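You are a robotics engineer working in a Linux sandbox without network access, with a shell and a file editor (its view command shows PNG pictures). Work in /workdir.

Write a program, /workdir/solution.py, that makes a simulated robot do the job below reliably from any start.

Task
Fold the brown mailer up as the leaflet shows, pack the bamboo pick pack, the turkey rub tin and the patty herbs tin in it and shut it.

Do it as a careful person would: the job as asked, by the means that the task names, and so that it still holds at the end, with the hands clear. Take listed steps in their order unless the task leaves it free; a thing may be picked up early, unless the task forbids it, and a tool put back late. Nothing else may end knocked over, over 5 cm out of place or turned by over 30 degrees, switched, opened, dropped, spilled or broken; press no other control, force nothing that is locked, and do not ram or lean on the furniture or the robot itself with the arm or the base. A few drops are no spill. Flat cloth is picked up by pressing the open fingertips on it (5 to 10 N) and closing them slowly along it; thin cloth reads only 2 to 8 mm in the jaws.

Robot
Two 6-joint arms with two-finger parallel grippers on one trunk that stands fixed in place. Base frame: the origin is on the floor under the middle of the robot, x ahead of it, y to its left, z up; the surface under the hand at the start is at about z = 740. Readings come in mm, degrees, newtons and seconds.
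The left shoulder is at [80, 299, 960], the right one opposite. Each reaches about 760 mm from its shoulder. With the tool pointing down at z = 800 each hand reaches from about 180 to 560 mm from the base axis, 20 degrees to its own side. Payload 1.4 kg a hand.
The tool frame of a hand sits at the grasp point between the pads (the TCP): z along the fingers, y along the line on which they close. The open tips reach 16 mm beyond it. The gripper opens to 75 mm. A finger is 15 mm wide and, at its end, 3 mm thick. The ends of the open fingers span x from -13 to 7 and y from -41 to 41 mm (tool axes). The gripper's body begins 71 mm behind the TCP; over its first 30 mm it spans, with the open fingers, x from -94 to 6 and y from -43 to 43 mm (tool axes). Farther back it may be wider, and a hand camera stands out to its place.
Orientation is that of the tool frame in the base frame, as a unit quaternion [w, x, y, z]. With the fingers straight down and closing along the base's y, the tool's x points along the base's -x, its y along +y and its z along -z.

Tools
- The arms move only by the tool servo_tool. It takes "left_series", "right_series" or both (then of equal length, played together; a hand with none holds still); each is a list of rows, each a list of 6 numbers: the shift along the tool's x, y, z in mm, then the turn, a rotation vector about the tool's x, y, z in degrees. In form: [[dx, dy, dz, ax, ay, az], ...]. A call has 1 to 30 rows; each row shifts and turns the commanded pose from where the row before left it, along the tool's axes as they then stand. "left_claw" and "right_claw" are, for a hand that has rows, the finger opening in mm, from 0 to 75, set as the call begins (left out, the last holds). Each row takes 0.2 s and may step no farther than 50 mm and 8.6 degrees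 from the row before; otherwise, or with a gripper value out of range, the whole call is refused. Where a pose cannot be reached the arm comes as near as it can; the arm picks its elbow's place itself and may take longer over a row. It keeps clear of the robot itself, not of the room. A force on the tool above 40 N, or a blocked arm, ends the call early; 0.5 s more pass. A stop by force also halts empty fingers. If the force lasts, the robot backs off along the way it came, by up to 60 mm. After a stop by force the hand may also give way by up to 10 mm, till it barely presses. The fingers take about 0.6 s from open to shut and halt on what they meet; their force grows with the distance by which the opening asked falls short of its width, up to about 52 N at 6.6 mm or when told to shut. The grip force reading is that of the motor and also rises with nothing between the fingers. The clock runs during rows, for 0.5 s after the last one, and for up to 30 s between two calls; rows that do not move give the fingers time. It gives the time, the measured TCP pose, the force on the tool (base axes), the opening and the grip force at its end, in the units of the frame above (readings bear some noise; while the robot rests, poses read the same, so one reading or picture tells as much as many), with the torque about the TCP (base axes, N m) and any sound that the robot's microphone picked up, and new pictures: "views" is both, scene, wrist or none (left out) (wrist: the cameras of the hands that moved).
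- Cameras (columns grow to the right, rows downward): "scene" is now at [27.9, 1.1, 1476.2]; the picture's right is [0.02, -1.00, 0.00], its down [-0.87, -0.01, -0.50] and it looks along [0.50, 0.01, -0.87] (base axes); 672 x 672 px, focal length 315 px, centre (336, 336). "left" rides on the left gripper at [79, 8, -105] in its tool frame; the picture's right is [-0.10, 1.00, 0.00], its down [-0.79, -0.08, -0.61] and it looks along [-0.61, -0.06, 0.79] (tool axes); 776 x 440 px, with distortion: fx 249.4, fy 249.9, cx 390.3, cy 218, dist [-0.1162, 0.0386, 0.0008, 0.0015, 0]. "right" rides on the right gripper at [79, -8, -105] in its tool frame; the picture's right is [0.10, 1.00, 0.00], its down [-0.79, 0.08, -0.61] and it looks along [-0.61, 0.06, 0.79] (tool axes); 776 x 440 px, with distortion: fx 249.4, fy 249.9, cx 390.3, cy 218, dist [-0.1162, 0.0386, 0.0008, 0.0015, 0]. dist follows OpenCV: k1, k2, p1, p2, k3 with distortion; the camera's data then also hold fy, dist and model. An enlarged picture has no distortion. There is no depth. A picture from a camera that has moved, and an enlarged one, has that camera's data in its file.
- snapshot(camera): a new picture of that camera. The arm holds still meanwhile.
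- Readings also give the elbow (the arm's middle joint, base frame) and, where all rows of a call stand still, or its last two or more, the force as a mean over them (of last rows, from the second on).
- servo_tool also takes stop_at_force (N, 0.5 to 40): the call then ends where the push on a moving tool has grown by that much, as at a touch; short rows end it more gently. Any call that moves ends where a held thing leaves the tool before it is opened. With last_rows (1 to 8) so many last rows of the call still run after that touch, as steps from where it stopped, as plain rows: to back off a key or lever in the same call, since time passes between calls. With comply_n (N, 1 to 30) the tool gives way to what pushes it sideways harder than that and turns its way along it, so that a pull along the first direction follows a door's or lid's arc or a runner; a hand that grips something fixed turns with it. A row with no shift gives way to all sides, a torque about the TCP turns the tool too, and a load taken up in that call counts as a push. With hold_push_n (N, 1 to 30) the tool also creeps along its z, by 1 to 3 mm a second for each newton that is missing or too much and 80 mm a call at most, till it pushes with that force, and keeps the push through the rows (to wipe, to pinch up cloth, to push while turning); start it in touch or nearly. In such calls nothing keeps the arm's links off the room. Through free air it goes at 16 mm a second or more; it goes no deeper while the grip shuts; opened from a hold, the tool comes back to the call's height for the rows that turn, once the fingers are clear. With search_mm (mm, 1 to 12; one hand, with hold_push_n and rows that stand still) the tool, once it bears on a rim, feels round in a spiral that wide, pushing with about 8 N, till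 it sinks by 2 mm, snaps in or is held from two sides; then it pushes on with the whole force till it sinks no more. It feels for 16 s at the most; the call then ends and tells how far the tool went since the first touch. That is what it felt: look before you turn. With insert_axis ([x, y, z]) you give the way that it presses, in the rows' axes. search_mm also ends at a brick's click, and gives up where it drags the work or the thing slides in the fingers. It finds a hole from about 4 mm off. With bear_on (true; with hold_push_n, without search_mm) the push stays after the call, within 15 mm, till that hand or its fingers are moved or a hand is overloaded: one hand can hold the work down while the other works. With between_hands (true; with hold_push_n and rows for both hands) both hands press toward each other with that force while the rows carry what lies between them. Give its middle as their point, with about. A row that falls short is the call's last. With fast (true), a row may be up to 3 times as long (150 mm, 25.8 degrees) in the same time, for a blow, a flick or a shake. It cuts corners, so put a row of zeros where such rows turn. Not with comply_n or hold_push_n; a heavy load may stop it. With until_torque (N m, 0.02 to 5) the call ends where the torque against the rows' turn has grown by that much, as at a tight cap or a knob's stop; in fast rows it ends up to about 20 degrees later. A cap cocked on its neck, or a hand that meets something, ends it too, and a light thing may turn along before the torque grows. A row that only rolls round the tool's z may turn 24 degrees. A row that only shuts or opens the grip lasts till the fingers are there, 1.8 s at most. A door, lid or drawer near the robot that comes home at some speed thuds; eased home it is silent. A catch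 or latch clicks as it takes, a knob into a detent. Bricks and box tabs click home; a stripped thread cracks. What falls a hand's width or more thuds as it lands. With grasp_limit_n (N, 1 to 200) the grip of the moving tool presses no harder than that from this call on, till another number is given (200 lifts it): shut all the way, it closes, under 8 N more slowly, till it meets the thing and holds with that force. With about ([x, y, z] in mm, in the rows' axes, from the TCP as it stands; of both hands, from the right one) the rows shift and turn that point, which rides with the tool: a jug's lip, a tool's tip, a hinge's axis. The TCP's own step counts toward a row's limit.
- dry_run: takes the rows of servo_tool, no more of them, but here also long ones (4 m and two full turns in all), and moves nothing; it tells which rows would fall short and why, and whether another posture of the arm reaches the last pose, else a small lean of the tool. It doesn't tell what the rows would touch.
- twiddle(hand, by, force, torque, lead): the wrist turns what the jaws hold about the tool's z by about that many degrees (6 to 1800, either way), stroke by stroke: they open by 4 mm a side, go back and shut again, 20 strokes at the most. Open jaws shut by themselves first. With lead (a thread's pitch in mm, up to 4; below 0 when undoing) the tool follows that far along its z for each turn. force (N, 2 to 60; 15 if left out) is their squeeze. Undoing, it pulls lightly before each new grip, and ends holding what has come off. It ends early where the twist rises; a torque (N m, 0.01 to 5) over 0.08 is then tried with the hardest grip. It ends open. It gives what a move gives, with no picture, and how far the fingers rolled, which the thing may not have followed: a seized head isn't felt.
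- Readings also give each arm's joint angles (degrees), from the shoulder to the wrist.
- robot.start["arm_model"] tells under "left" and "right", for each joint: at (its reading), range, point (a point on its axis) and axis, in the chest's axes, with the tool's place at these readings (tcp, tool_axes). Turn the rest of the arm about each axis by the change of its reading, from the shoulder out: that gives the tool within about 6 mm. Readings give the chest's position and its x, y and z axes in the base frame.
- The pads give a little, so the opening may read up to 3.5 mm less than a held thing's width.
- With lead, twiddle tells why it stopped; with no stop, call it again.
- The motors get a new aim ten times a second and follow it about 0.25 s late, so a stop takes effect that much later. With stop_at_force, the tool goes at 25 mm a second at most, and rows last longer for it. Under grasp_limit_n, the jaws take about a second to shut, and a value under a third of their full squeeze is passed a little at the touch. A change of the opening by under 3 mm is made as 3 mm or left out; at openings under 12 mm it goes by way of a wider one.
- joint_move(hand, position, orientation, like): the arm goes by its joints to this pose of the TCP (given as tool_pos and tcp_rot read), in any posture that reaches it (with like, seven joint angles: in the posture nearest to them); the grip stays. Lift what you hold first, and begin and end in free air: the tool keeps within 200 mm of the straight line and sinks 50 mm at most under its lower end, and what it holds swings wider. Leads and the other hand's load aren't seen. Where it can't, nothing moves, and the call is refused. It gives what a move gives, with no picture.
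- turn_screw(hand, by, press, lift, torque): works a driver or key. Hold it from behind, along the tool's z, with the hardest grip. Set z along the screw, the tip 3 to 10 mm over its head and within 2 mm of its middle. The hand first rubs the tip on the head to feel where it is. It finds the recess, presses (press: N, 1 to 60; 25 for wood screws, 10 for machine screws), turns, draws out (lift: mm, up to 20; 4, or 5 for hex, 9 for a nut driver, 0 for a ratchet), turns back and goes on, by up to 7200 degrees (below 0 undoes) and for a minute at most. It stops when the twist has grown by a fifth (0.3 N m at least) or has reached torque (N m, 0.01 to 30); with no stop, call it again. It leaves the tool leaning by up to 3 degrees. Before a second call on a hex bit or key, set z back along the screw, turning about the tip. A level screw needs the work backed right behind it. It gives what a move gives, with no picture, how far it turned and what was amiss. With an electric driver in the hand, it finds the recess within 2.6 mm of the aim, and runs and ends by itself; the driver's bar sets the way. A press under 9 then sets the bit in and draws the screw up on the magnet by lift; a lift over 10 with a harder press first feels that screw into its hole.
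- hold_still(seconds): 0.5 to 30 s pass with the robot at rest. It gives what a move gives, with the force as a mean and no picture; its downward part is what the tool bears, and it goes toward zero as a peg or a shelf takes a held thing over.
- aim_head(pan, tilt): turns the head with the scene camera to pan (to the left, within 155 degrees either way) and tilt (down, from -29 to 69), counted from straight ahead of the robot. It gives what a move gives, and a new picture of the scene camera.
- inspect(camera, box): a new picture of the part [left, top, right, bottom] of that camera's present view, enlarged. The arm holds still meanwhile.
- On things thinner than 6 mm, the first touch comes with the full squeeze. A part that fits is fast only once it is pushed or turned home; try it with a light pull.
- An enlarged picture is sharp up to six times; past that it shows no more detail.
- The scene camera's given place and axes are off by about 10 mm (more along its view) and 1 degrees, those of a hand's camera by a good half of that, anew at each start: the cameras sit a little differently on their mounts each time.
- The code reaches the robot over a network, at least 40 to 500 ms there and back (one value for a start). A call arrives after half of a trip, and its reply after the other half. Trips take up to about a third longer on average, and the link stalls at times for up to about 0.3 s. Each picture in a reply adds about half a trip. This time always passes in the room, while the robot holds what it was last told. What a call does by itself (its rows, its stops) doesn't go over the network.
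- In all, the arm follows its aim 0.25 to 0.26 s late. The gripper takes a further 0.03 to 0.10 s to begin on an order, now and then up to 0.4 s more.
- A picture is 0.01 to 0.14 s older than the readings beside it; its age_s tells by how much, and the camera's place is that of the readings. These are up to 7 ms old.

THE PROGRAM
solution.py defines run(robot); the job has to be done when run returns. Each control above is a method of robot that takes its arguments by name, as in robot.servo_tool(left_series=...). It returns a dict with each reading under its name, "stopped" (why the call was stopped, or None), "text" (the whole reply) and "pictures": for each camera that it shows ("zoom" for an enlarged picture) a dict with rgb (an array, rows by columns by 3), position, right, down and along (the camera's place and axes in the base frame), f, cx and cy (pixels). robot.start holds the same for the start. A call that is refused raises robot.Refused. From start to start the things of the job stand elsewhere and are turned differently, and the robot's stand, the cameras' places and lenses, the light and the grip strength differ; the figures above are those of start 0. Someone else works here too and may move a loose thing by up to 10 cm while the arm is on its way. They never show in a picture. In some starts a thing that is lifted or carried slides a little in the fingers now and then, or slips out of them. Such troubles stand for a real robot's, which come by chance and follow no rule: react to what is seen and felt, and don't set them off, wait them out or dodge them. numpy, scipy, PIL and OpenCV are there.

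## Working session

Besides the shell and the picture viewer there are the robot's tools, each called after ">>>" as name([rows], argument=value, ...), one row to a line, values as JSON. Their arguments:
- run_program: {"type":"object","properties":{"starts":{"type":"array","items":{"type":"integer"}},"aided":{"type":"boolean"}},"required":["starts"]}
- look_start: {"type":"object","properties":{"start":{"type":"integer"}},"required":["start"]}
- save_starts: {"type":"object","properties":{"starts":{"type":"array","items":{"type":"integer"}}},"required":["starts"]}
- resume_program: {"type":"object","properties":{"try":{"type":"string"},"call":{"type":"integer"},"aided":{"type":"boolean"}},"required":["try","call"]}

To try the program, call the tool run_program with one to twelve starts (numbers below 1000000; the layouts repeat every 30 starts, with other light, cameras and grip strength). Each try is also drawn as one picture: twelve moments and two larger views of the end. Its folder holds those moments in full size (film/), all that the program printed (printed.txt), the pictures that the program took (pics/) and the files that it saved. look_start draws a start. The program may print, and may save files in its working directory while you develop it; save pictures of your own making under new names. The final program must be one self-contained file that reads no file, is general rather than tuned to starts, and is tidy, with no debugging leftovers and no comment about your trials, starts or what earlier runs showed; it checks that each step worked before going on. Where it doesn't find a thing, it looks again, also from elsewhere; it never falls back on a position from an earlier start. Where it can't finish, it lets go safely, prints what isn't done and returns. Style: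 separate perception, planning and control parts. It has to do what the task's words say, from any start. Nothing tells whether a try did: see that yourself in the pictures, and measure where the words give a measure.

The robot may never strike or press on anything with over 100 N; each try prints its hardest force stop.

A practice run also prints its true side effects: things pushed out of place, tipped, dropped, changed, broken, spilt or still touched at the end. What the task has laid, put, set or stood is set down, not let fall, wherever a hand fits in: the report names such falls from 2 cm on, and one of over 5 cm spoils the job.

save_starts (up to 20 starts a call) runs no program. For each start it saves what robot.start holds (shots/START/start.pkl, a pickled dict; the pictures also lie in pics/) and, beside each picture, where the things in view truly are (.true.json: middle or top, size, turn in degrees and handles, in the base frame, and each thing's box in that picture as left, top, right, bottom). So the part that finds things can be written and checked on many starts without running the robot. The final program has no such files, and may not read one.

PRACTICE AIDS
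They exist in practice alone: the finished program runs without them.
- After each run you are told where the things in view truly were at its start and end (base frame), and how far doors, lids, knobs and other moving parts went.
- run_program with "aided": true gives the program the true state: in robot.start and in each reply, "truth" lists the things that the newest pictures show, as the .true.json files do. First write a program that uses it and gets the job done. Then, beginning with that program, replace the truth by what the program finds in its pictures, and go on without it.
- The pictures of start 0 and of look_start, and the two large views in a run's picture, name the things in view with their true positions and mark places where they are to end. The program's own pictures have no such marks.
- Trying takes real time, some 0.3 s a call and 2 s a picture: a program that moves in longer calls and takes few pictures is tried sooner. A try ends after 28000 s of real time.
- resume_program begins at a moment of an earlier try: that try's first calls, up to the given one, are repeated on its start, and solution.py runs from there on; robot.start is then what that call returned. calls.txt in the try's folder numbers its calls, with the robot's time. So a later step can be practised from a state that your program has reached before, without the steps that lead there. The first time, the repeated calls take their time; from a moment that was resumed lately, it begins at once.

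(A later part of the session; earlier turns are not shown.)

```bash
cd /workdir; cat src/22_arm.py src/30_camera.py src/32_blank.py src/34_table.py
```

```text
# ======================================================================================
# Models: the arms
# ======================================================================================

JOINTS = [0, 1, 3, 4, 5, 6]
TIP = np.array([0.0, 0.0, 16.0])
POINTING_DOWN = np.diag([-1.0, 1.0, -1.0])
JOINT_STIFFNESS = np.array([80.0, 80.0, 80.0, 10.0, 10.0, 10.0])
FRICTION_LEAD = np.array([0.12, 0.26, 0.17, 0.11, 0.15, 0.14])


def read_pose(reply, hand):
    w, x, y, z = reply[hand + "_tcp_rot"]
    return pose(reply[hand + "_tool_pos"], Rotation.from_quat([x, y, z, w]).as_matrix())


def read_joints(reply, hand):
    return np.array(reply[hand + "_joint angles"], float)[JOINTS]


class ArmModel:
    """Kinematics of one arm: as its motors read it, and as it truly stands.

    The true pose adds joint offsets, sag under the arm's weight and a shift of its foot.
    These, with the seat of the hand camera, are the `errors` that the calibration finds.
    """

    SPREAD = np.r_[[2, 2.5, 2.5, 5, 3, 3], [0.15, 0.25, 1.0, 1.0], [3, 3, 3, 0.5, 0.5, 0.5], [5, 5, 5, 0.6, 0.6, 0.6]]

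    def __init__(self, description, chest, camera_seat):
        self.zero = np.array(description["at"], float)[JOINTS]
        self.limits = np.array(description["range"], float)[JOINTS]
        self.points = np.array(description["point"], float)[JOINTS] + chest
        self.axes = np.array([unit(description["axis"][joint]) for joint in JOINTS])
        self.tool = pose(np.array(description["tcp"]) + chest,
                         Rotation.from_matrix(np.array(description["tool_axes"]).T).as_matrix())
        self.camera_seat = camera_seat
        self.errors = np.zeros(len(self.SPREAD))

    def chain(self, joints):
        """Tool pose, and a point and the axis of each joint, at these readings."""
        rotation, shift = np.eye(3), np.zeros(3)
        points, axes = np.empty((6, 3)), np.empty((6, 3))
        for i in range(6):
            points[i], axes[i] = rotation @ self.points[i] + shift, rotation @ self.axes[i]
            rotation = rotation @ turn(self.axes[i] * (joints[i] - self.zero[i]))
            shift = points[i] - rotation @ self.points[i]
        return pose(shift, rotation) @ self.tool, points, axes

    def as_read(self, joints):
        return self.chain(joints)[0]

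    def jacobian(self, joints, point=(0, 0, 0)):
        tool, points, axes = self.chain(joints)
        return np.vstack([np.cross(axes, carry(tool, point) - points).T, axes.T])

    def weight_torques(self, joints):
        """Torques (N m) of the arm's own weight on joints 2 to 5."""
        tool, points, axes = self.chain(joints)
        centres = np.array([(points[1] + points[2]) / 2, (points[2] + points[3]) / 2, points[4], points[5],
                            carry(tool, [-35, 0, -95])])
        weights = np.array([1.3, 1.0, 0.45, 0.4, 0.7]) * 9.81e-3
        arms = [weights[i - 1:] @ (centres[i - 1:] - points[i]) for i in range(1, 5)]
        return np.array([axis[1] * arm[0] - axis[0] * arm[1] for axis, arm in zip(axes[1:5], arms)])

    def truly(self, joints, errors=None, torques=None):
        errors = self.errors if errors is None else errors
        bent = joints + errors[:6]
        bent[1:5] += errors[6:10] * (self.weight_torques(joints) if torques is None else torques)
        foot = pose(errors[10:13]) @ about(self.points[0], turn(errors[13:16]))
        return foot @ self.as_read(bent)

    def seat(self, errors=None):
        """Pose of the hand camera in the tool frame."""
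        return self.camera_seat @ twist((self.errors if errors is None else errors)[16:22])

    def solve(self, goal, joints, forward=None):
        """Joint readings near `joints` that bring the tool to the goal, or None."""
        forward = forward or self.truly
        joints = np.array(joints, float)
        scale = np.array([1, 1, 1, 200, 200, 200.0])
        for _ in range(40):
            miss = difference(goal, forward(joints))
            miss = np.r_[miss[:3], np.radians(miss[3:])] * scale
            if np.linalg.norm(miss) < 0.05:
                return joints
            jacobian = self.jacobian(joints) * scale[:, None]
            step = np.degrees(np.linalg.solve(jacobian.T @ jacobian + 25 * np.eye(6), jacobian.T @ miss))
            joints += step * min(1.0, 20 / np.abs(step).max())
        return None

    def margin(self, joints):
        """How far the joint nearest to its limit is from it."""
        return min((joints - self.limits[:, 0]).min(), (self.limits[:, 1] - joints).min())

    def yield_to(self, joints, force, point, torque=(0, 0, 0)):
        """How far the soft joints' aim must lead them for a point of the tool to push with this force."""
        return np.degrees(self.jacobian(joints, point).T @ np.r_[force, torque] / 1000 / JOINT_STIFFNESS)


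# ======================================================================================
# Perception: pictures
# ======================================================================================

def camera_pose(picture):
    axes = np.array([picture["right"], picture["down"], picture["along"]], float).T
    return pose(picture["position"], Rotation.from_matrix(axes).as_matrix())


class View:
    """A picture with its lens and the best known pose of its camera."""

    def __init__(self, picture, camera, name, joints=None):
        self.name, self.camera, self.joints = name, camera, joints
        self.focal = np.array([picture["f"], picture.get("fy", picture["f"])])
        self.centre = np.array([picture["cx"], picture["cy"]]) - 0.5
        self.distortion = np.array(picture["dist"], float) if picture.get("dist") is not None else None
        self.raw = np.asarray(picture["rgb"])
        self.rgb = cv2.GaussianBlur(self.raw.astype(np.float32), (0, 0), 0.8)
        self.size = np.array(self.raw.shape[1::-1])

    def pixels(self, points, camera=None):
        """Pixels of base-frame points; NaN for those beside or behind the camera."""
        local = carry(inverse(self.camera if camera is None else camera), points)
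        flat = local[..., :2] / np.where(local[..., 2:] > 5, local[..., 2:], np.nan)
        if self.distortion is not None:
            k1, k2, p1, p2, _ = self.distortion
            x, y = flat[..., 0], flat[..., 1]
            r = x * x + y * y
            gain = 1 + k1 * r + k2 * r * r
            flat = np.stack([x * gain + 2 * p1 * x * y + p2 * (r + 2 * x * x),
                             y * gain + p1 * (r + 2 * y * y) + 2 * p2 * x * y], -1)
        return flat * self.focal + self.centre

    def rays(self, pixels):
        flat = (np.asarray(pixels, float).reshape(-1, 2) - self.centre) / self.focal
        if self.distortion is not None:
            criteria = (cv2.TERM_CRITERIA_COUNT, 20, 0)
            flat = cv2.undistortPointsIter(flat[:, None], np.eye(3), self.distortion, None, None, criteria)[:, 0]
        return np.c_[flat, np.ones(len(flat))] @ self.camera[:3, :3].T

    def on_level(self, pixels, height):
        rays = self.rays(pixels)
        return self.camera[:3, 3] + rays * ((height - self.camera[2, 3]) / rays[:, 2:])

    def colours(self, pixels):
        """Colours at these pixels; NaN outside the picture."""
        where = np.nan_to_num(pixels, nan=-9.0, posinf=-9.0, neginf=-9.0)
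        return np.stack([map_coordinates(self.rgb[..., channel], [where[..., 1], where[..., 0]], order=1, cval=np.nan)
                         for channel in range(3)], -1)

    def from_above(self, xs, ys, height):
        """The picture redrawn on a level plane: rows along xs, columns along ys."""
        grid = np.stack([*np.meshgrid(xs, ys, indexing="ij"), np.full((len(xs), len(ys)), height)], -1)
        return self.colours(self.pixels(grid))

    @cached_property
    def table_hue(self):
        """The hue that the blue table has in this picture."""
        rgb = self.from_above(np.arange(250, 750, 10), np.arange(-480, 480, 10), TABLE_Z).reshape(-1, 3)
        rgb = rgb[np.isfinite(rgb[:, 0])]
        if len(rgb) < 200:
            return TABLE_HUE
        rgb = rgb[rgb.mean(1) > 0.55 * np.percentile(rgb.mean(1), 75)]
        heat = warmth(rgb)
        return np.median(hue(rgb[heat < np.percentile(heat, 5) + 0.12]), 0)

    def hue_gap(self, rgb, wanted):
        """How far colours of this picture are from a hue, once the picture's colour cast is taken out."""
        return np.linalg.norm(hue(rgb) - self.table_hue + TABLE_HUE - wanted, axis=-1)


TABLE_HUE = np.array([-0.06, -0.01])
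CARD_HUE = np.array([0.30, -0.54])


def hue(rgb):
    """Red and blue against green, as logarithms: it hardly changes with the amount of light."""
    return np.log((rgb[..., ::2] + 4) / (rgb[..., 1:2] + 4))


def warmth(rgb):
    """High on brown card, about zero on the blue table and on the robot."""
    return (rgb[..., 0] - rgb[..., 2]) / (rgb.mean(-1) + 10)


def find_fingertip(grey, guess):
    """Pixel of the dark, upward pointing fingertip near the guess, or None."""
    left, top = np.round(guess).astype(int) - 35
    patch = cv2.resize(grey[top:top + 85, left:left + 70], None, fx=4, fy=4, interpolation=cv2.INTER_CUBIC)
    dark, light = np.percentile(patch[-60:], 15), np.percentile(patch[:200], 60)
    labels = cv2.connectedComponents((patch < (dark + light) / 2).astype(np.uint8))[1]
    finger = np.bincount(labels[-1][labels[-1] > 0], minlength=1).argmax()
    if finger == 0:
        return None
    rows, columns = np.nonzero(labels == finger)
    end = columns[rows < rows.min() + 12]
    if rows.min() == 0 or np.ptp(end) > 36:
        return None
    return np.array([left + (end.mean() + 0.5) / 4, top + rows.min() / 4]) - 0.5


def fingertip_corners(opening):
    """The points of the fingers that the hand camera sees as their tips (tool frame)."""
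    return np.array([[6.0, side * (opening / 2 + 1.0), 15.3] for side in (-1, 1)])


# ======================================================================================
# Perception: the flat blank, and the calibration on it
# ======================================================================================

def outline_samples(names, spacing=4.0):
    """Points along the cut edges of panels on the flat blank: their panels, places and outward normals."""
    owners, points, normals = [], [], []
    for name in names:
        panel = PANELS[name]
        for edge, (a, b) in enumerate(zip(panel.outline, np.roll(panel.outline, -1, 0))):
            length = np.linalg.norm(b - a)
            if edge in panel.joined or length < 7:
                continue
            count = int(length // spacing)
            for share in (np.arange(count) + 0.5) / count:
                owners.append(name)
                points.append([*(a + share * (b - a)), CARD])
                normals.append([(b - a)[1] / length, (a - b)[0] / length, 0.0])
    return np.array(owners), np.array(points), np.array(normals)


def _blank_border():
    _, points, normals = outline_samples(PANELS)
    beyond = (points + 6 * normals)[:, :2]
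    free = [all(cv2.pointPolygonTest(panel.outline.astype(np.float32), tuple(point), False) < 0
                for panel in PANELS.values()) for point in beyond]
    at_tab = (np.abs(points[:, 0]) > 229) & (np.abs(np.abs(points[:, 1]) - 30) < 13)
    return points[free & ~at_tab], normals[free & ~at_tab]


BORDER, BORDER_NORMALS = _blank_border()


def find_blank(view):
    """Rough place of the flat blank, by matching its shape to the brown part of the table."""
    cell = 5.0
    xs, ys = np.arange(-50, 1000, cell), np.arange(-650, 650, cell)
    rgb = view.from_above(xs, ys, TABLE_Z + CARD)
    with np.errstate(invalid="ignore"):
        heat, green = warmth(rgb), (rgb[..., 1] - rgb[..., 2]) / (rgb[..., 0] - rgb[..., 2] + 1e-3)
        brown = (heat > 0.55) & (green > 0.25) & (green < 0.75)
        evidence = brown - 1.0 * ((heat < 0.35) & (rgb.mean(-1) > 0.6 * np.median(rgb[brown].mean(-1))))
    half = 62
    best = (-np.inf, None)
    for yaw in range(0, 360, 4):
        shape = np.zeros((2 * half + 1,) * 2, np.uint8)
        for panel in PANELS.values():
            corners = panel.outline @ rot_z(yaw)[:2, :2].T / cell + half
            cv2.fillPoly(shape, [np.round(corners[:, ::-1]).astype(np.int32)], 1)
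        template = 2.0 * shape - cv2.dilate(shape, np.ones((9, 9), np.uint8))
        score = cv2.matchTemplate(evidence.astype(np.float32), template.astype(np.float32), cv2.TM_CCORR)
        i, j = np.unravel_index(score.argmax(), score.shape)
        if score[i, j] / shape.sum() > best[0]:
            best = (score[i, j] / shape.sum(), on_table(xs[i + half], ys[j + half], yaw))
    return best[1] if best[0] > 0.45 else None


def image_normals(view, points, alongs, outwards):
    """Pixels of edge points, and the unit normals of their edges in the picture, pointing outward."""
    pixels = view.pixels(points)
    tangents = view.pixels(points + alongs) - pixels
    normals = tangents[:, ::-1] * [1, -1] / (np.linalg.norm(tangents, axis=1)[:, None] + 1e-9)
    return pixels, normals * np.sign(((view.pixels(points + outwards) - pixels) * normals).sum(1))[:, None]


def peak_offsets(strength, weight, offsets):
    """For each row, the offset of its best weighted peak (between samples) and that peak's score."""
    score = strength * weight
    index = score[:, 1:-1].argmax(1) + 1
    rows = np.arange(len(index))
    before, peak, after = strength[rows, index - 1], strength[rows, index], strength[rows, index + 1]
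    fraction = np.clip(0.5 * (before - after) / np.minimum(before - 2 * peak + after, -1e-6), -1, 1)
    return offsets[index] + fraction * (offsets[1] - offsets[0]), score[rows, index]


def fit_blank(view, place, reach=40):
    """Fits the flat blank's border to a picture.  Gives its pose in the camera's frame, or None."""
    alongs = np.cross([0, 0, 1], BORDER_NORMALS)
    for span in [span for span in (40, 30, 20, 12, 8, 5, 3, 3) if span <= reach]:
        pixels, normals = image_normals(view, carry(place, BORDER), alongs @ place[:3, :3].T,
                                        BORDER_NORMALS @ place[:3, :3].T)
        offsets = np.arange(-span - 5, span + 5.01, 0.5)
        rgb = view.colours(pixels[:, None] + offsets[None, :, None] * normals[:, None])
        red, heat, light = rgb[..., 0] - rgb[..., 2], warmth(rgb), rgb.mean(-1)
        with np.errstate(invalid="ignore"):
            card_to_table = (heat[:, 5:-15] > 0.5) & (heat[:, 20:] < 0.3) & (light[:, 20:] > 0.45 * light[:, 5:-15])
        found, score = peak_offsets(np.nan_to_num(red[:, 9:-11] - red[:, 11:-9]),
                                    card_to_table * np.exp(-0.5 * (offsets[10:-10] / span) ** 2), offsets[10:-10])
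        seen = score > 3
        if seen.sum() < 40:
            return None
        targets, normals, points = (pixels + found[:, None] * normals)[seen], normals[seen], carry(place, BORDER[seen])
        middle = points.mean(0)

        def misses(step):
            moved = carry(pose(step[:3]) @ about(middle, turn(step[3:])), points)
            along_normal = np.nan_to_num(((view.pixels(moved) - targets) * normals).sum(1))
            return np.r_[along_normal / max(span / 5, 0.5), step * [0.02, 0.02, 0.02, 0.1, 0.1, 0.1]]

        step = minimise(misses, np.zeros(6), 4, outliers=len(points))
        place = pose(step[:3]) @ about(middle, turn(step[3:])) @ place
    close = np.abs(misses(step)[:-6]) < 2
    if close.sum() < 70 or close.mean() < 0.7 or np.linalg.eigvalsh(np.cov(points[close].T))[1] < 45 ** 2:
        return None
    return inverse(view.camera) @ place


class Calibration:
    """Finds the errors of both arms from their cameras' sightings of the blank and of their own fingertips."""

    def __init__(self, arms):
        self.arms = arms
        self.places = []
        self.sightings = []
        self.fingertips = []

    def blank_lies_at(self, place):
        """Sightings from now on are of the blank as it lies about there."""
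        self.places.append(np.array([*place[:2, 3], yaw_of(place)]))

    def add_sighting(self, view, blank_in_camera):
        torques = self.arms[view.name].weight_torques(view.joints)
        self.sightings.append((view.name, view.joints, torques, len(self.places) - 1, blank_in_camera))

    def add_fingertips(self, view, opening):
        corners = fingertip_corners(opening)
        grey = view.rgb.mean(-1)
        found = [find_fingertip(grey, guess) for guess in view.pixels(corners, self.arms[view.name].camera_seat)]
        if all(pixel is not None for pixel in found):
            self.fingertips.append((view, corners, np.array(found)))

    def _misses(self, values):
        size = len(ArmModel.SPREAD)
        errors = dict(zip(HANDS, (values[:size], values[size:2 * size])))
        places = [on_table(*place) for place in values[2 * size:].reshape(-1, 3)]
        seats = {hand: self.arms[hand].seat(errors[hand]) for hand in HANDS}
        misses = []
        for hand, joints, torques, index, blank_in_camera in self.sightings:
            seen = places[index] @ inverse(seats[hand] @ blank_in_camera)
            misses.append(difference(seen, self.arms[hand].truly(joints, errors[hand], torques)) * [1, 1, 1, 4, 4, 4])
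        for view, corners, found in self.fingertips:
            misses.append((view.pixels(corners, seats[view.name]) - found).ravel())
        return np.concatenate(misses + [errors[hand] / ArmModel.SPREAD for hand in HANDS])

    def solve(self):
        """Updates the arm models and gives the blank's latest place."""
        size = len(ArmModel.SPREAD)
        values = np.concatenate([self.arms[hand].errors for hand in HANDS] + self.places)
        values = minimise(self._misses, values, 2)
        values = minimise(lambda trial: self._misses(trial) / 2.5, values, 3,
                          outliers=6 * len(self.sightings) + 4 * len(self.fingertips))
        for i, hand in enumerate(HANDS):
            self.arms[hand].errors = values[i * size:(i + 1) * size]
        self.places = list(values[2 * size:].reshape(-1, 3))
        self.misses = self._misses(values)
        return on_table(*self.places[-1])


# ======================================================================================
# Perception: the things to pack, and the table
# ======================================================================================

COMPASS = np.array([(cos(angle), sin(angle)) for angle in range(0, 360, 15)])


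def find_item(view, item, height=0.0):
    """Where an item lies (at a height over the table), and the share of its outline that agrees.  None if unseen."""
    mask = ((view.hue_gap(view.rgb, item.colour) < 0.4) & (view.rgb.max(-1) > 22)).astype(np.uint8)
    mask = cv2.morphologyEx(cv2.morphologyEx(mask, cv2.MORPH_CLOSE, np.ones((5, 5))), cv2.MORPH_OPEN, np.ones((3, 3)))
    blobs = sorted(cv2.findContours(mask, cv2.RETR_EXTERNAL, cv2.CHAIN_APPROX_NONE)[0], key=cv2.contourArea)
    fits = [_fit_item(view, item, cv2.convexHull(blob)[:, 0].astype(float), height) for blob in blobs[-4:]]
    return max((fit for fit in fits if fit), key=lambda fit: fit[1], default=None)


def _fit_item(view, item, hull, height):
    flat = view.on_level(hull, TABLE_Z + height + 0.7 * item.height)[:, :2]
    middle, size, yaw = cv2.minAreaRect(flat.astype(np.float32))
    if not (100 < middle[0] < 900 and abs(middle[1]) < 620 and 20 < min(size) and 35 < max(size) < 150):
        return None
    scale = np.linalg.norm(np.ptp(hull, axis=0)) / np.linalg.norm(np.ptp(flat, axis=0))
    extent = (hull @ COMPASS.T).max(0) + 0.5

    def misses(values):
        corners = view.pixels(carry(on_table(*values, height), item.corners))
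        return np.r_[np.nan_to_num((corners @ COMPASS.T).max(0) - extent, nan=99) / (1.5 * scale + 0.5), 0.01 * values[2]]

    values = minimise(misses, [*middle, wrap(2 * yaw + 180 * (size[0] < size[1])) / 2], 8, outliers=len(COMPASS), nudge=0.2)
    agreement = np.mean(np.abs(misses(values)[:-1]) < 1.6)
    return (on_table(*values, height), agreement) if agreement > 0.4 else None


class Table:
    """A map of the table: its front edge, and the room up to its other edges and to what stands on it."""

    CELL = 5.0
    XS, YS = np.arange(100, 950, CELL), np.arange(-650, 650, CELL)

    def __init__(self, view, blank, items):
        rgb = np.nan_to_num(view.from_above(self.XS, self.YS, TABLE_Z))
        blue, light = view.hue_gap(rgb, TABLE_HUE) < 0.15, rgb.mean(-1)
        bare = (blue & (light > 0.45 * np.median(light[blue]))).astype(np.uint8)
        bare = cv2.morphologyEx(bare, cv2.MORPH_OPEN, np.ones((5, 5)))
        columns = bare[:, np.abs(self.YS) < 330]
        self.front = self.XS[int(np.percentile(columns.argmax(0)[columns.any(0)], 20))] + 10
        loose = np.zeros_like(bare)
        for corners in [carry(blank, BORDER)] + [carry(place, item.corners) for item, place in items.items()]:
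            seen = view.on_level(view.pixels(corners), TABLE_Z)
            cv2.fillConvexPoly(loose, cv2.convexHull(np.round(self._cells(seen).T[:, ::-1]).astype(np.int32)), 1)
        free = cv2.morphologyEx(bare | cv2.dilate(loose, np.ones((3, 3))), cv2.MORPH_CLOSE, np.ones((5, 5)))
        free[self.XS < self.front + 20] = 1
        self._room = cv2.distanceTransform(free, cv2.DIST_L2, 5) * self.CELL

    def _cells(self, points):
        return np.array([points[..., 0] - self.XS[0], points[..., 1] - self.YS[0]]) / self.CELL

    def room(self, points):
        """Distance from the nearest thing or edge, the front edge apart."""
        return map_coordinates(self._room, self._cells(np.atleast_2d(points)), order=1, mode="nearest")
```

```bash
cd /workdir; cat src/40_plan.py
```

```text
# ======================================================================================
# Planning: hand poses
# ======================================================================================

class Aim:
    """A true tool pose to go to, and the force (and torque, N mm) with which a point of the tool is to push there."""

    torque = np.zeros(3)

    def __init__(self, tool, force=(0, 0, 0), point=TIP, torque=(0, 0, 0)):
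        self.tool, self.force, self.point = tool, np.array(force, float), np.array(point, float)
        self.torque = np.array(torque, float)

    def place(self):
        return carry(self.tool, self.point)

    def against(self, pushing):
        """This aim for a hand that also has to bear the push of another."""
        return Aim(self.tool, self.force - pushing.force, self.point,
                   self.torque - np.cross(pushing.place() - self.place(), pushing.force))


def hand_turn(heading, lean, roll=0.0):
    """Fingers leaning from straight down toward a heading.  At roll 0 the camera trails, at 90 it is on their right."""
    return rot_z(heading) @ rot_y(-lean) @ rot_z(roll) @ POINTING_DOWN


def tool_at(place, rotation, point=TIP):
    """The tool pose that puts a point of the tool at this place."""
    return pose(np.asarray(place, float) - rotation @ np.asarray(point, float), rotation)


def outward(hand):
    return 1 if hand == "left" else -1


def parked(hand):
    return tool_at([270, outward(hand) * 400, 950], hand_turn(0, 0))


def calibration_poses(hand, place):
    """Varied poses from which the hand camera sees much of the blank."""
    side = outward(hand)
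    middle = carry(place, [0, 40, 0])
    middle[0] = np.clip(middle[0], 400, 480)
    settings = [(-30, 70, 110, 20, 10, 10), (-20, 60, 80, 45, 40, -60), (40, -20, 100, 45, 20, 50),
                (0, 100, 80, 80, 35, 85), (-60, -30, 90, 20, 25, -75), (50, 40, 120, 10, 35, 0),
                (-10, -50, 80, 60, 10, -20)]
    return [tool_at(middle + [dx, side * dy, height], hand_turn(-side * heading, lean, side * roll))
            for dx, dy, height, heading, lean, roll in settings]


def side_of(hand):
    """The side of the mailer's x on which a hand works."""
    return -outward(hand)


def attitude(mailer, hand, inward, back, spin):
    """Fingers leaning toward the mailer's middle and toward its back.  Spin 0: camera outward, 90: to the front."""
    side = side_of(hand)
    return (rot_z(yaw_of(mailer.place)) @ rot_y(side * inward) @ rot_x(back) @ rot_z(90 + side * (90 - spin))
            @ POINTING_DOWN)


def beside(mailer, hand):
    """Where a hand waits between two jobs on its side of the mailer."""
    return tool_at(mailer.point("floor", side_of(hand) * 265, -30, 135), attitude(mailer, hand, 25, 12, 45))


def backed_off(tool, distance):
    return shifted(tool, -distance * tool[:3, 2])


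def leading_corner(rotation, opening, direction):
    """The point of the fingertips that comes first in a direction (tool frame)."""
    corners = np.array([[x, side * (opening / 2 + 3), TIP[2]] for x in (-7, 6) for side in (-1, 1)])
    lead = corners @ rotation.T @ unit(direction)
    weights = np.exp(lead - lead.max())
    return weights @ corners / weights.sum()


def touch(place, rotation, direction, force=(0, 0, 0), opening=0):
    """The fingertips touching a place as they come along a direction."""
    corner = leading_corner(rotation, opening, direction)
    return Aim(tool_at(place, rotation, corner), force, corner)


def grip(mailer, panel, spot, heading, face, force=(0, 0, 0)):
    """The fingertips on both faces of a panel, pointing along a heading of the flat blank; tool y is its z * face."""
    z, y = mailer.direction(panel, cos(heading), sin(heading), 0), mailer.direction(panel, 0, 0, face)
    return Aim(tool_at(mailer.point(panel, *spot, CARD / 2), np.c_[np.cross(y, z), y, z]), force)


def between(table, key):
    """A row of a table, interpolated at a value of its first column."""
    table = np.array(table, float)
    return [np.interp(key, table[:, 0], column) for column in table.T[1:]]


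# ======================================================================================
# Planning: the folds
# ======================================================================================

DOWN = np.array([0.0, 0.0, -1.0])


class Pry:
    """Lifting a flap that lies flat, by the friction of one open finger on its cut edge."""

    OPENING = 30.0

    def __init__(self, mailer, hand, crease, panel, edge, back):
        self.mailer, self.crease, self.panel = mailer, crease, panel
        self.side = side_of(hand)
        self.edge = np.array([self.side * edge[0], edge[1], 1.0])
        self.radius = edge[0] - abs(PANELS[crease].pivot[0])
        self.rotation = attitude(mailer, hand, 14, back, 90)
        self.corner = np.array([6.0 if back > 3 else 0.0, -self.side * self.OPENING / 2, TIP[2] + 1])

    def aim(self, angle, offset, press=0.0, lift=0.0):
        """The finger at an offset (inward, backward, up) from the edge, pressing on it and lifting it."""
        state = self.mailer.folded({self.crease: angle})
        place = state.point(self.panel, *(self.edge + np.array(offset) * [-self.side, 1, 1]))
        return Aim(tool_at(place, self.rotation, self.corner),
                   state.direction(self.panel, -self.side * press, 0, lift), self.corner)

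    def offset_of(self, tool, angle=0.0):
        frame = self.mailer.folded({self.crease: angle}).frame(self.panel)
        return (carry(inverse(frame) @ tool, self.corner) - self.edge) * [-self.side, 1, 1]


def wing_grip(mailer, back, wing, heading, push=0.0, weight=0.0, lid=None, depth=26):
    """The left hand on the left wing, with the back wall at an angle."""
    state = mailer.folded({"back": back, "lid": np.clip(back / 4, 0, 5) if lid is None else lid, "wing-": wing})
    return grip(state, "wing-", (depth - 141.8, 182), heading, -1, state.direction("lid", 0, 0, push) + weight * DOWN)


class WingHold:
    """The left hand's grip on the left wing as it was seen, and the aims that put the mailer into other states."""

    def __init__(self, mailer, tool):
        self.seat = inverse(mailer.frame("wing-")) @ tool

    def aim(self, mailer, back, lid, wing, weight=0.0, push=0.0):
        state = mailer.folded({"back": back, "lid": lid, "wing-": wing})
        return Aim(state.frame("wing-") @ self.seat, state.direction("lid", 0, 0, push) + weight * DOWN)


def back_press(mailer, back, force=0.0, gap=0.0):
    """The right hand's shut fingers on the outside of the back wall, which already leans over the floor."""
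    state = mailer.folded({"back": back})
    normal = state.direction("back", 0, 0, 1)
    return touch(state.point("back", 62, 110, -gap), attitude(mailer, "right", 14, -2, 30), normal,
                 force * unit(normal + 2 * DOWN))


def wall_grip(mailer, hand, weight=0.0):
    """A hand on its own half of the front wall, leaning out of the other hand's way.  It bears on the crease."""
    side = side_of(hand)
    tool = grip(mailer, "front", (side * 54, -93), 90 + side * 30, -side).tool
    return Aim(tool, weight * DOWN, carry(inverse(tool), mailer.point("floor", side * 45, -HALF_DEPTH, 0)))


def heeling(mailer, hand, tilt, weight):
    """The hand on the front wall heels the mailer over and so folds the far side's crease against the table."""
    side = side_of(other(hand))
    state = mailer.heeled(side, tilt)
    tool = wall_grip(state, hand).tool
    return Aim(tool, weight * DOWN, carry(inverse(tool), state.point("outer" + SIDES[side], side * 155, 0, 0)))


class Sweep:
    """Folding a panel with the shut fingers on its outer face.

    `leanings` holds the hand's attitude for a few angles of the crease, `torques` what the crease takes (N mm).
    """

    def __init__(self, mailer, hand, crease, spot, leanings, torques, weight=0.0):
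        self.mailer, self.hand, self.crease, self.weight = mailer, hand, crease, weight
        self.spot = np.array([side_of(hand) * spot[0], spot[1]])
        self.leanings, self.torques = leanings, torques
        self.start = mailer.angles[crease]
        panel = PANELS[crease]
        self.radius = np.linalg.norm(np.cross(panel.axis, [*self.spot, CARD / 2] - panel.pivot))

    def aim(self, angle, force=0.0, gap=0.0):
        state = self.mailer.folded({self.crease: angle})
        normal = state.direction(self.crease, 0, 0, 1)
        rotation = attitude(self.mailer, self.hand, *between(self.leanings, angle))
        return touch(state.point(self.crease, *self.spot, -gap), rotation, normal,
                     force * normal + min(force, self.weight) * DOWN)

    def force(self, angle):
        """A crease that has been folded before gives easily up to the angle of that fold."""
        share = np.clip((angle - self.start) / (11 + 0.8 * max(self.start, 0)), 0, 1)
        return share * between(self.torques, angle)[0] / self.radius

    def lag(self, angle, tool):
        """By how many degrees the fingers are short of an angle."""
        aim, normal = self.aim(angle), self.mailer.folded({self.crease: angle}).direction(self.crease, 0, 0, 1)
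        return np.degrees((carry(aim.tool, aim.point) - carry(tool, aim.point)) @ normal / self.radius)


def ear_sweep(mailer, hand, wall):
    if wall == "front":
        spot, leanings = (139, -79), [(-15, 15, 36, 0), (45, 33, 25, 45), (100, 40, 12, 80), (170, 28, 0, 90)]
    else:
        spot, leanings = (139, 74), [(15, 54, -8, 100), (40, 54, 0, 100), (60, 54, 16, 95), (80, 46, 24, 60),
                                     (100, 38, 22, 20), (120, 32, 16, -10), (160, 28, 22, -10)]
    return Sweep(mailer, hand, f"{wall}_ear{SIDES[side_of(hand)]}", spot, leanings, [(0, 90)], 1.0 * (wall == 'back'))


def ear_grip(mailer, hand, force=0.0):
    """The fingers on both faces of a back ear, by which the back wall is pulled upright."""
    side = side_of(hand)
    ear = "back_ear" + SIDES[side]
    tool = grip(mailer, ear, (side * 127, 92), -90 - side * 38, side).tool
    return Aim(tool, force * unit(mailer.direction("back", 0, -1, 1)))


class Roll:
    """Raising a side wall, rolling its inner wall over the ears, and pinching the two together."""

    OPENING = 75.0
    REACH = 22.0

    def __init__(self, mailer, hand):
        self.mailer, self.hand, self.side = mailer, hand, side_of(hand)
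        self.outer, self.rim, self.inner = (kind + SIDES[self.side] for kind in ("outer", "rim", "inner"))
        self.far_finger = np.array([0.0, self.side * (self.OPENING / 2 + 1.5), TIP[2]])

    def state(self, raised, rolled=0.0):
        rim = min(0.7 * rolled, 90)
        return self.mailer.folded({self.outer: raised, self.rim: rim, self.inner: rolled - rim})

    def raising(self, angle, force=0.0, gap=0.0):
        """The shut fingers under the end of the inner wall."""
        state, slope = self.state(angle), max(angle, 62.0)
        along = self.mailer.direction("floor", self.side * cos(slope), 0, sin(slope))
        normal = self.mailer.direction("floor", -self.side * sin(slope), 0, cos(slope))
        place = state.point(self.inner, self.side * 230.2, 0, 0) - self.REACH * along - gap * normal
        push = state.direction(self.inner, -self.side * np.tan(np.radians(max(slope - angle - 20, 0))), 0, 1)
        return touch(place, attitude(self.mailer, self.hand, *between([(45, 40, 10), (90, 25, 22)], angle), 90), normal,
                     force * push)

    def rolling(self, angle):
        """The far one of the open fingers on the inner wall.  It drags toward the wall's end, so that the rim folds."""
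        state, lever = self.state(90, angle), between([(45, 26), (130, 42)], angle)[0]
        rotation = attitude(self.mailer, self.hand, *between([(45, 10), (90, 0)], angle), 28, 90)
        return Aim(tool_at(state.point(self.inner, self.side * (168 + lever), 0, -1), rotation, self.far_finger),
                   125 / lever * state.direction(self.inner, self.side * 0.6, 0, 1), self.far_finger)

    def straddling(self, height, force=0.0, out=0.0):
        """The fingers on both sides of the double wall."""
        self.state(90, 150)
        place = self.mailer.point("floor", self.side * (95 + out), 0, height)
        return Aim(tool_at(place, attitude(self.mailer, self.hand, 0, 28, 90)), force * DOWN)


class LidHand:
    """A hand that lies level at a side edge of the lid, with one finger before the lid and one behind."""

    ALONG = 177.0
    SLANT = 20.0
    LEVER = 38.0

    def __init__(self, hand):
        self.side = side_of(hand)
        self.wing = "wing" + SIDES[self.side]

    def clamp(self, mailer, weight=0.0, out=0.0, ahead=0.0):
        """The fingers on both faces of the lid.  They bear on its hinge."""
        tool = grip(mailer, "lid", (self.side * 64, self.ALONG), 90 + (90 + self.SLANT) * self.side, self.side).tool
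        tool = shifted(tool, mailer.direction("lid", self.side * out, 0, ahead))
        return Aim(tool, weight * DOWN, carry(inverse(tool), mailer.point("lid", self.side * 45, 119.5, CARD / 2)))

    def folding(self, mailer, angle, force=0.0, gap=0.0):
        """The front one of the wide open fingers on the outside of the wing."""
        state, finger = mailer.folded({self.wing: angle}), [0, self.side * (39 + 1.5 * cos(angle)), TIP[2]]
        place = state.point(self.wing, self.side * (WING_X + self.LEVER), self.ALONG, -gap)
        return Aim(tool_at(place, self.clamp(state).tool[:3, :3], finger), state.direction(self.wing, 0, 0, force), finger)

    def pinching(self, mailer, ahead):
        """The fingers closing on the wing and the lid; they push inward so that the wing doesn't wedge them out."""
        return Aim(self.clamp(mailer, ahead=ahead).tool, mailer.direction("lid", -self.side * 2.0, 0, 0))


def tuck_sweep(mailer):
    return Sweep(mailer, "left", "tuck", (25, 265), [(0, 35, 0, 0), (60, 35, 15, 0), (120, 30, 42, 0)], [(0, 250)])


def lid_press(mailer, force=0.0, gap=0.0):
    """The left hand's shut fingers on top of the lid, near its front edge."""
    normal = mailer.direction("lid", 0, 0, 1)
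    return touch(mailer.point("lid", -10, 214, -gap), attitude(mailer, "left", 20, 8, 20), normal, force * normal)
```

```bash
cd /workdir; cat src/50_control.py src/60_job.py
```

```text
# ======================================================================================
# Control
# ======================================================================================

class Rig:
    """The robot: moves the hands to true poses and takes pictures."""

    def __init__(self, robot):
        self.robot = robot
        self.reply = start = robot.start
        self.arms, self.sent, self.goal, self.joints, self.trim, self.leads = {}, {}, {}, {}, {}, {}
        for hand in HANDS:
            seat = inverse(read_pose(start, hand)) @ camera_pose(start["pictures"][hand])
            self.arms[hand] = ArmModel(start["arm_model"][hand], np.array(start["chest position"]), seat)
            self._start_from_reading(hand)
        self.scene_seat = np.eye(4)

    # -- readings --

    def read_joints(self, hand):
        arm, rounded = self.arms[hand], read_joints(self.reply, hand)
        exact = arm.solve(read_pose(self.reply, hand), rounded, arm.as_read)
        return rounded if exact is None else exact

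    def tool(self, hand):
        return self.arms[hand].truly(self.read_joints(hand))

    def point(self, hand, point=TIP):
        return carry(self.tool(hand), point)

    def opening(self, hand):
        return self.reply[hand + "_grip_width"]

    def force(self, hand):
        return np.array(self.reply[hand + "_ft_force"])

    def push(self, hand, point=TIP):
        """The force with which a point of the tool pushes, from how far the soft joints trail their aims."""
        joints = self.read_joints(hand)
        per_newton = np.stack([self.arms[hand].yield_to(joints, axis, point) for axis in np.eye(3)], 1)
        return np.linalg.lstsq(per_newton, self.leads[hand][0] - joints, rcond=None)[0]

    def strongest(self, hand, direction, point, lag=95.0):
        """The force in a direction up to which the hand doesn't trail its aim so far as to count as blocked."""
        arm, joints = self.arms[hand], self.joints[hand]
        step = difference(arm.as_read(joints + arm.yield_to(joints, 10 * direction, point)), arm.as_read(joints))
        return 10 * lag / np.linalg.norm(step[:3])

    def view(self, camera, box=None):
        if box is None:
            picture = self.robot.snapshot(camera=camera)["pictures"][camera]
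        else:
            picture = self.robot.inspect(camera=camera, box=[int(value) for value in box])["pictures"]["zoom"]
        return self.view_of(picture, camera)

    def view_of(self, picture, camera):
        if camera == "scene":
            return View(picture, camera_pose(picture) @ self.scene_seat, camera)
        return View(picture, self.tool(camera) @ self.arms[camera].seat(), camera, self.read_joints(camera))

    # -- moves --

    def _start_from_reading(self, hand):
        self.sent[hand] = read_pose(self.reply, hand)
        self.joints[hand] = self.read_joints(hand)
        self.goal[hand] = Aim(self.tool(hand))
        self.trim[hand] = np.zeros(6)
        self.leads[hand] = self.joints[hand], np.zeros(6)

    def models_changed(self):
        for hand in HANDS:
            goal = self.goal[hand]
            self.goal[hand] = Aim(self.arms[hand].truly(self.joints[hand]), goal.force, goal.point)

    def _with_lead(self, hand, joints):
        """The pose to send for a joint aim: each joint is led a little, to get over its friction."""
        last, lead = self.leads[hand]
        lead = np.clip(lead + 0.5 * (joints - last), -FRICTION_LEAD, FRICTION_LEAD)
        self.leads[hand] = joints, lead
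        return self.arms[hand].as_read(joints + lead)

    def _rows(self, aims):
        """Rows that take each hand through its list of joint aims; steps that are too long are split."""
        rows = {hand: [] for hand in aims}
        for index in range(max(len(series) for series in aims.values())):
            starts = dict(self.sent)
            ends = {hand: self._with_lead(hand, series[min(index, len(series) - 1)]) for hand, series in aims.items()}
            steps = np.array([difference(ends[hand], starts[hand]) for hand in aims])
            count = int(max(np.linalg.norm(steps[:, :3], axis=1).max() / 49,
                            np.linalg.norm(steps[:, 3:], axis=1).max() / 8.5)) + 1
            for hand in aims:
                for share in np.arange(1, count + 1) / count:
                    target = blend(starts[hand], ends[hand], share)
                    step = inverse(self.sent[hand]) @ target
                    rows[hand].append([float(value) for value in (*step[:3, 3], *turn_vector(step))])
                    self.sent[hand] = target
        return rows

    def _play(self, aims, claws=None, **options):
        """Sends the hands through their joint aims.  False if it was cut short."""
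        rows = self._rows(aims)
        options.update({hand + "_claw": float(claw) for hand, claw in (claws or {}).items()})
        for first in range(0, max(map(len, rows.values())), 30):
            self.reply = self.robot.servo_tool(**options, **{hand + "_series": rows[hand][first:first + 30] for hand in rows})
            if self.reply["stopped"] or any("out of reach" in key for key in self.reply):
                self.reply = self.robot.hold_still(seconds=0.5)
                for hand in aims:
                    self._start_from_reading(hand)
                return False
        return True

    def _joint_aim(self, hand, joints, aim):
        return joints + self.arms[hand].yield_to(joints, aim.force, aim.point, aim.torque) + self.trim[hand]

    def _row_count(self, hand, a, b, speed):
        step = difference(b.tool, a.tool)
        travel = np.linalg.norm(carry(b.tool, b.point) - carry(a.tool, b.point)) + 3 * np.linalg.norm(b.force - a.force)
        return int(np.ceil(max(travel / (0.2 * speed), np.linalg.norm(step[:3]) / 40, np.linalg.norm(step[3:]) / 7, 1)))

    def follow(self, paths, speed=120, claws=None, wait=0, **options):
        """Moves hands along straight lines through their aims; several hands pass theirs at the same time."""
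        paths = {hand: [aim if isinstance(aim, Aim) else Aim(aim) for aim in path] for hand, path in paths.items()}
        series = {hand: [] for hand in paths}
        last = {hand: self.goal[hand] for hand in paths}
        joints = {hand: self.joints[hand] for hand in paths}
        for index in range(max(len(path) for path in paths.values())):
            ends = {hand: path[min(index, len(path) - 1)] for hand, path in paths.items()}
            count = max(self._row_count(hand, last[hand], ends[hand], speed) for hand in paths)
            for hand, end in ends.items():
                centre = pose(end.point)
                torque = last[hand].torque + np.cross(last[hand].place() - carry(last[hand].tool, end.point), last[hand].force)
                for share in np.arange(1, count + 1) / count:
                    tool = blend(last[hand].tool @ centre, end.tool @ centre, share) @ inverse(centre)
                    joints[hand] = self.arms[hand].solve(tool, joints[hand])
                    if joints[hand] is None or self.arms[hand].margin(joints[hand]) < 0:
                        raise Trouble(f"the {hand} hand can't reach {np.round(tool[:3, 3])}")
                    force = last[hand].force + share * (end.force - last[hand].force)
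                    aim = Aim(tool, force, end.point, torque + share * (end.torque - torque))
                    series[hand].append(self._joint_aim(hand, joints[hand], aim))
            last = ends
        self.goal.update(last)
        self.joints.update(joints)
        return self._play({hand: rows + rows[-1:] * wait for hand, rows in series.items()}, claws, **options)

    def line(self, hand, *aims, claw=None, **options):
        return self.follow({hand: aims}, claws=None if claw is None else {hand: claw}, **options)

    def swing(self, goals, claws=None):
        """Moves hands through free air by their joints."""
        series = {}
        for hand, goal in goals.items():
            arm, start = self.arms[hand], self.joints[hand]
            end = arm.solve(goal, ready_joints(hand))
            if end is None or arm.margin(end) < 0:
                raise Trouble(f"the {hand} hand can't reach {np.round(goal[:3, 3])}")
            probes = [arm.as_read(start + share * (end - start)) for share in np.linspace(0, 1, 11)]
            steps = np.array([difference(b, a) for a, b in zip(probes, probes[1:])])
            count = int(np.ceil(10 * max(np.linalg.norm(steps[:, :3], axis=1).max() / 40,
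                                         np.linalg.norm(steps[:, 3:], axis=1).max() / 7.5, 0.1)))
            series[hand] = [start + share * (end - start) for share in np.arange(1, count + 1) / count]
            self.goal[hand], self.joints[hand], self.trim[hand] = Aim(goal), end, np.zeros(6)
        return self._play(series, claws)

    def settle(self, *hands, within=1.0, tries=3):
        """Trims away what friction has left between free hands and their goals."""
        for _ in range(tries):
            off = [hand for hand in hands
                   if np.linalg.norm(carry(self.tool(hand), TIP) - carry(self.goal[hand].tool, TIP)) > within]
            if not off:
                return
            for hand in off:
                self.trim[hand] += np.clip(0.7 * (self.joints[hand] - self.read_joints(hand)), -1.5, 1.5)
            self.follow({hand: [self.goal[hand]] for hand in off})


def ready_joints(hand):
    return np.array([20.0, 25.0, 105.0, 30.0, 90.0, 0.0])


# ======================================================================================
# The job
# ======================================================================================

def other(hand):
    return "right" if hand == "left" else "left"


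class Job:
    def __init__(self, robot):
        self.rig = Rig(robot)
        self.calibration = Calibration(self.rig.arms)
        self.mailer = None
        self.holder = None

    def park(self, *hands):
        self.rig.swing({hand: parked(hand) for hand in hands})

    def stand_by(self, hand):
        self.rig.swing({hand: beside(self.mailer, hand)})

    def find_mailer(self):
        place = find_blank(self.rig.view("scene"))
        if place is None:
            raise Trouble("the flat mailer was not found")
        self.mailer = Mailer(place)

    def calibrate(self):
        rig = self.rig
        self.calibration.blank_lies_at(self.mailer.place)
        for hand in HANDS:
            for goal in calibration_poses(hand, self.mailer.place):
                try:
                    rig.swing({hand: goal}, claws={hand: 75})
                except Trouble:
                    continue
                view = rig.view(hand)
                self.calibration.add_fingertips(view, rig.opening(hand))
                sighting = fit_blank(view, self.mailer.place)
                if sighting is not None:
                    self.calibration.add_sighting(view, sighting)
            self.park(hand)
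        self.mailer = Mailer(self.calibration.solve())
        rig.models_changed()

    # -- holding the mailer down while the other hand works --

    def hold(self, hand, panel, spot, leaning, force=18.0):
        rig, rotation = self.rig, attitude(self.mailer, hand, *leaning)
        place = self.mailer.point(panel, side_of(hand) * spot[0], spot[1], CARD)
        above = touch(place, rotation, DOWN)
        rig.swing({hand: shifted(backed_off(above.tool, 70), [0, 0, 15])}, claws={hand: 0})
        rig.line(hand, shifted(above.tool, [0, 0, 15]), shifted(above.tool, [0, 0, -3]), speed=90)
        force = min(force, rig.strongest(hand, DOWN, above.point))
        self.holder = hand
        self.work(hand, Aim(rig.tool(hand), force * DOWN, above.point), speed=90)
        self.note("hold", hand)

    def stop_holding(self):
        hand, self.holder = self.holder, None
        tool = self.rig.tool(hand)
        self.rig.line(hand, tool, shifted(tool, [0, 0, 15]), shifted(backed_off(tool, 70), [0, 0, 15]), speed=150)

    def work(self, hand, *aims, claw=None, **options):
        """Moves a hand through aims, while the holder takes a share of its push."""
        paths = {hand: [aim if isinstance(aim, Aim) else Aim(aim) for aim in aims]}
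        if self.holder == other(hand):
            held = self.rig.goal[self.holder]
            paths[self.holder] = [Aim(held.tool, [*(-0.55 * aim.force[:2]), held.force[2]], held.point)
                                  for aim in paths[hand]]
        if not self.rig.follow(paths, claws=None if claw is None else {hand: claw}, **options):
            raise Trouble(f"the {hand} hand was stopped")

    def pry(self, hand, pry, press, lift, angle):
        rig = self.rig
        rig.swing({hand: backed_off(pry.aim(0, (-9, 0, 15)).tool, 30)}, claws={hand: pry.OPENING})
        self.work(hand, pry.aim(0, (-9, 0, 6)), speed=90)
        rig.settle(hand, within=2)
        self.work(hand, pry.aim(0, (-8, 0, -3)), pry.aim(0, (3, 0, -3)), speed=40)
        rig.trim[hand][:] = 0
        offset = pry.offset_of(rig.tool(hand))
        self.note("touched", hand, offset)
        self.work(hand, pry.aim(0, offset + [0.3 * press, 0, -0.6], press, -3), speed=60)
        offset = pry.offset_of(rig.tool(hand))
        self.note("engaged", hand, offset)
        self.work(hand, *[pry.aim(step, offset, press, lift * min(step / 12, 1))
                          for step in np.linspace(0, angle, 7)[1:]], speed=70)
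        self.note("pried", hand, pry.offset_of(rig.tool(hand), angle) - offset)
        self.work(hand, pry.aim(0.7 * angle, offset, 0.6 * press), pry.aim(0.6 * angle, (-15, offset[1], 0)), speed=90)

    def sweep(self, sweep, end, rest):
        """Folds a crease to `end` and lets it come back to about `rest`."""
        rig, hand, start = self.rig, sweep.hand, sweep.start
        ready = sweep.aim(start, gap=16)
        rig.swing({hand: backed_off(ready.tool, 50)}, claws={hand: 0})
        self.work(hand, ready, sweep.aim(start, gap=2), speed=90)
        angles = np.linspace(start, end, int((end - start) / 12) + 2)[1:]
        self.work(hand, *[sweep.aim(angle, sweep.force(angle)) for angle in angles], speed=80)
        force = sweep.force(end)
        for _ in range(3):
            lag = sweep.lag(end, rig.tool(hand))
            self.note("swept", hand, f"lag {lag:.0f}")
            if lag < 3:
                break
            force += min(lag, 15) * 0.13
            self.work(hand, sweep.aim(end, force), speed=80)
        self.look(hand)
        shares = np.linspace(1, 0, 6)[1:]
        clear = sweep.aim(rest, gap=12)
        self.work(hand, *[sweep.aim(rest + share * (end - rest), 0.6 * share * force) for share in shares], clear,
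                  backed_off(clear.tool, 70), speed=120)
        self.mailer = self.mailer.folded({sweep.crease: rest})
        self.stand_by(hand)
```

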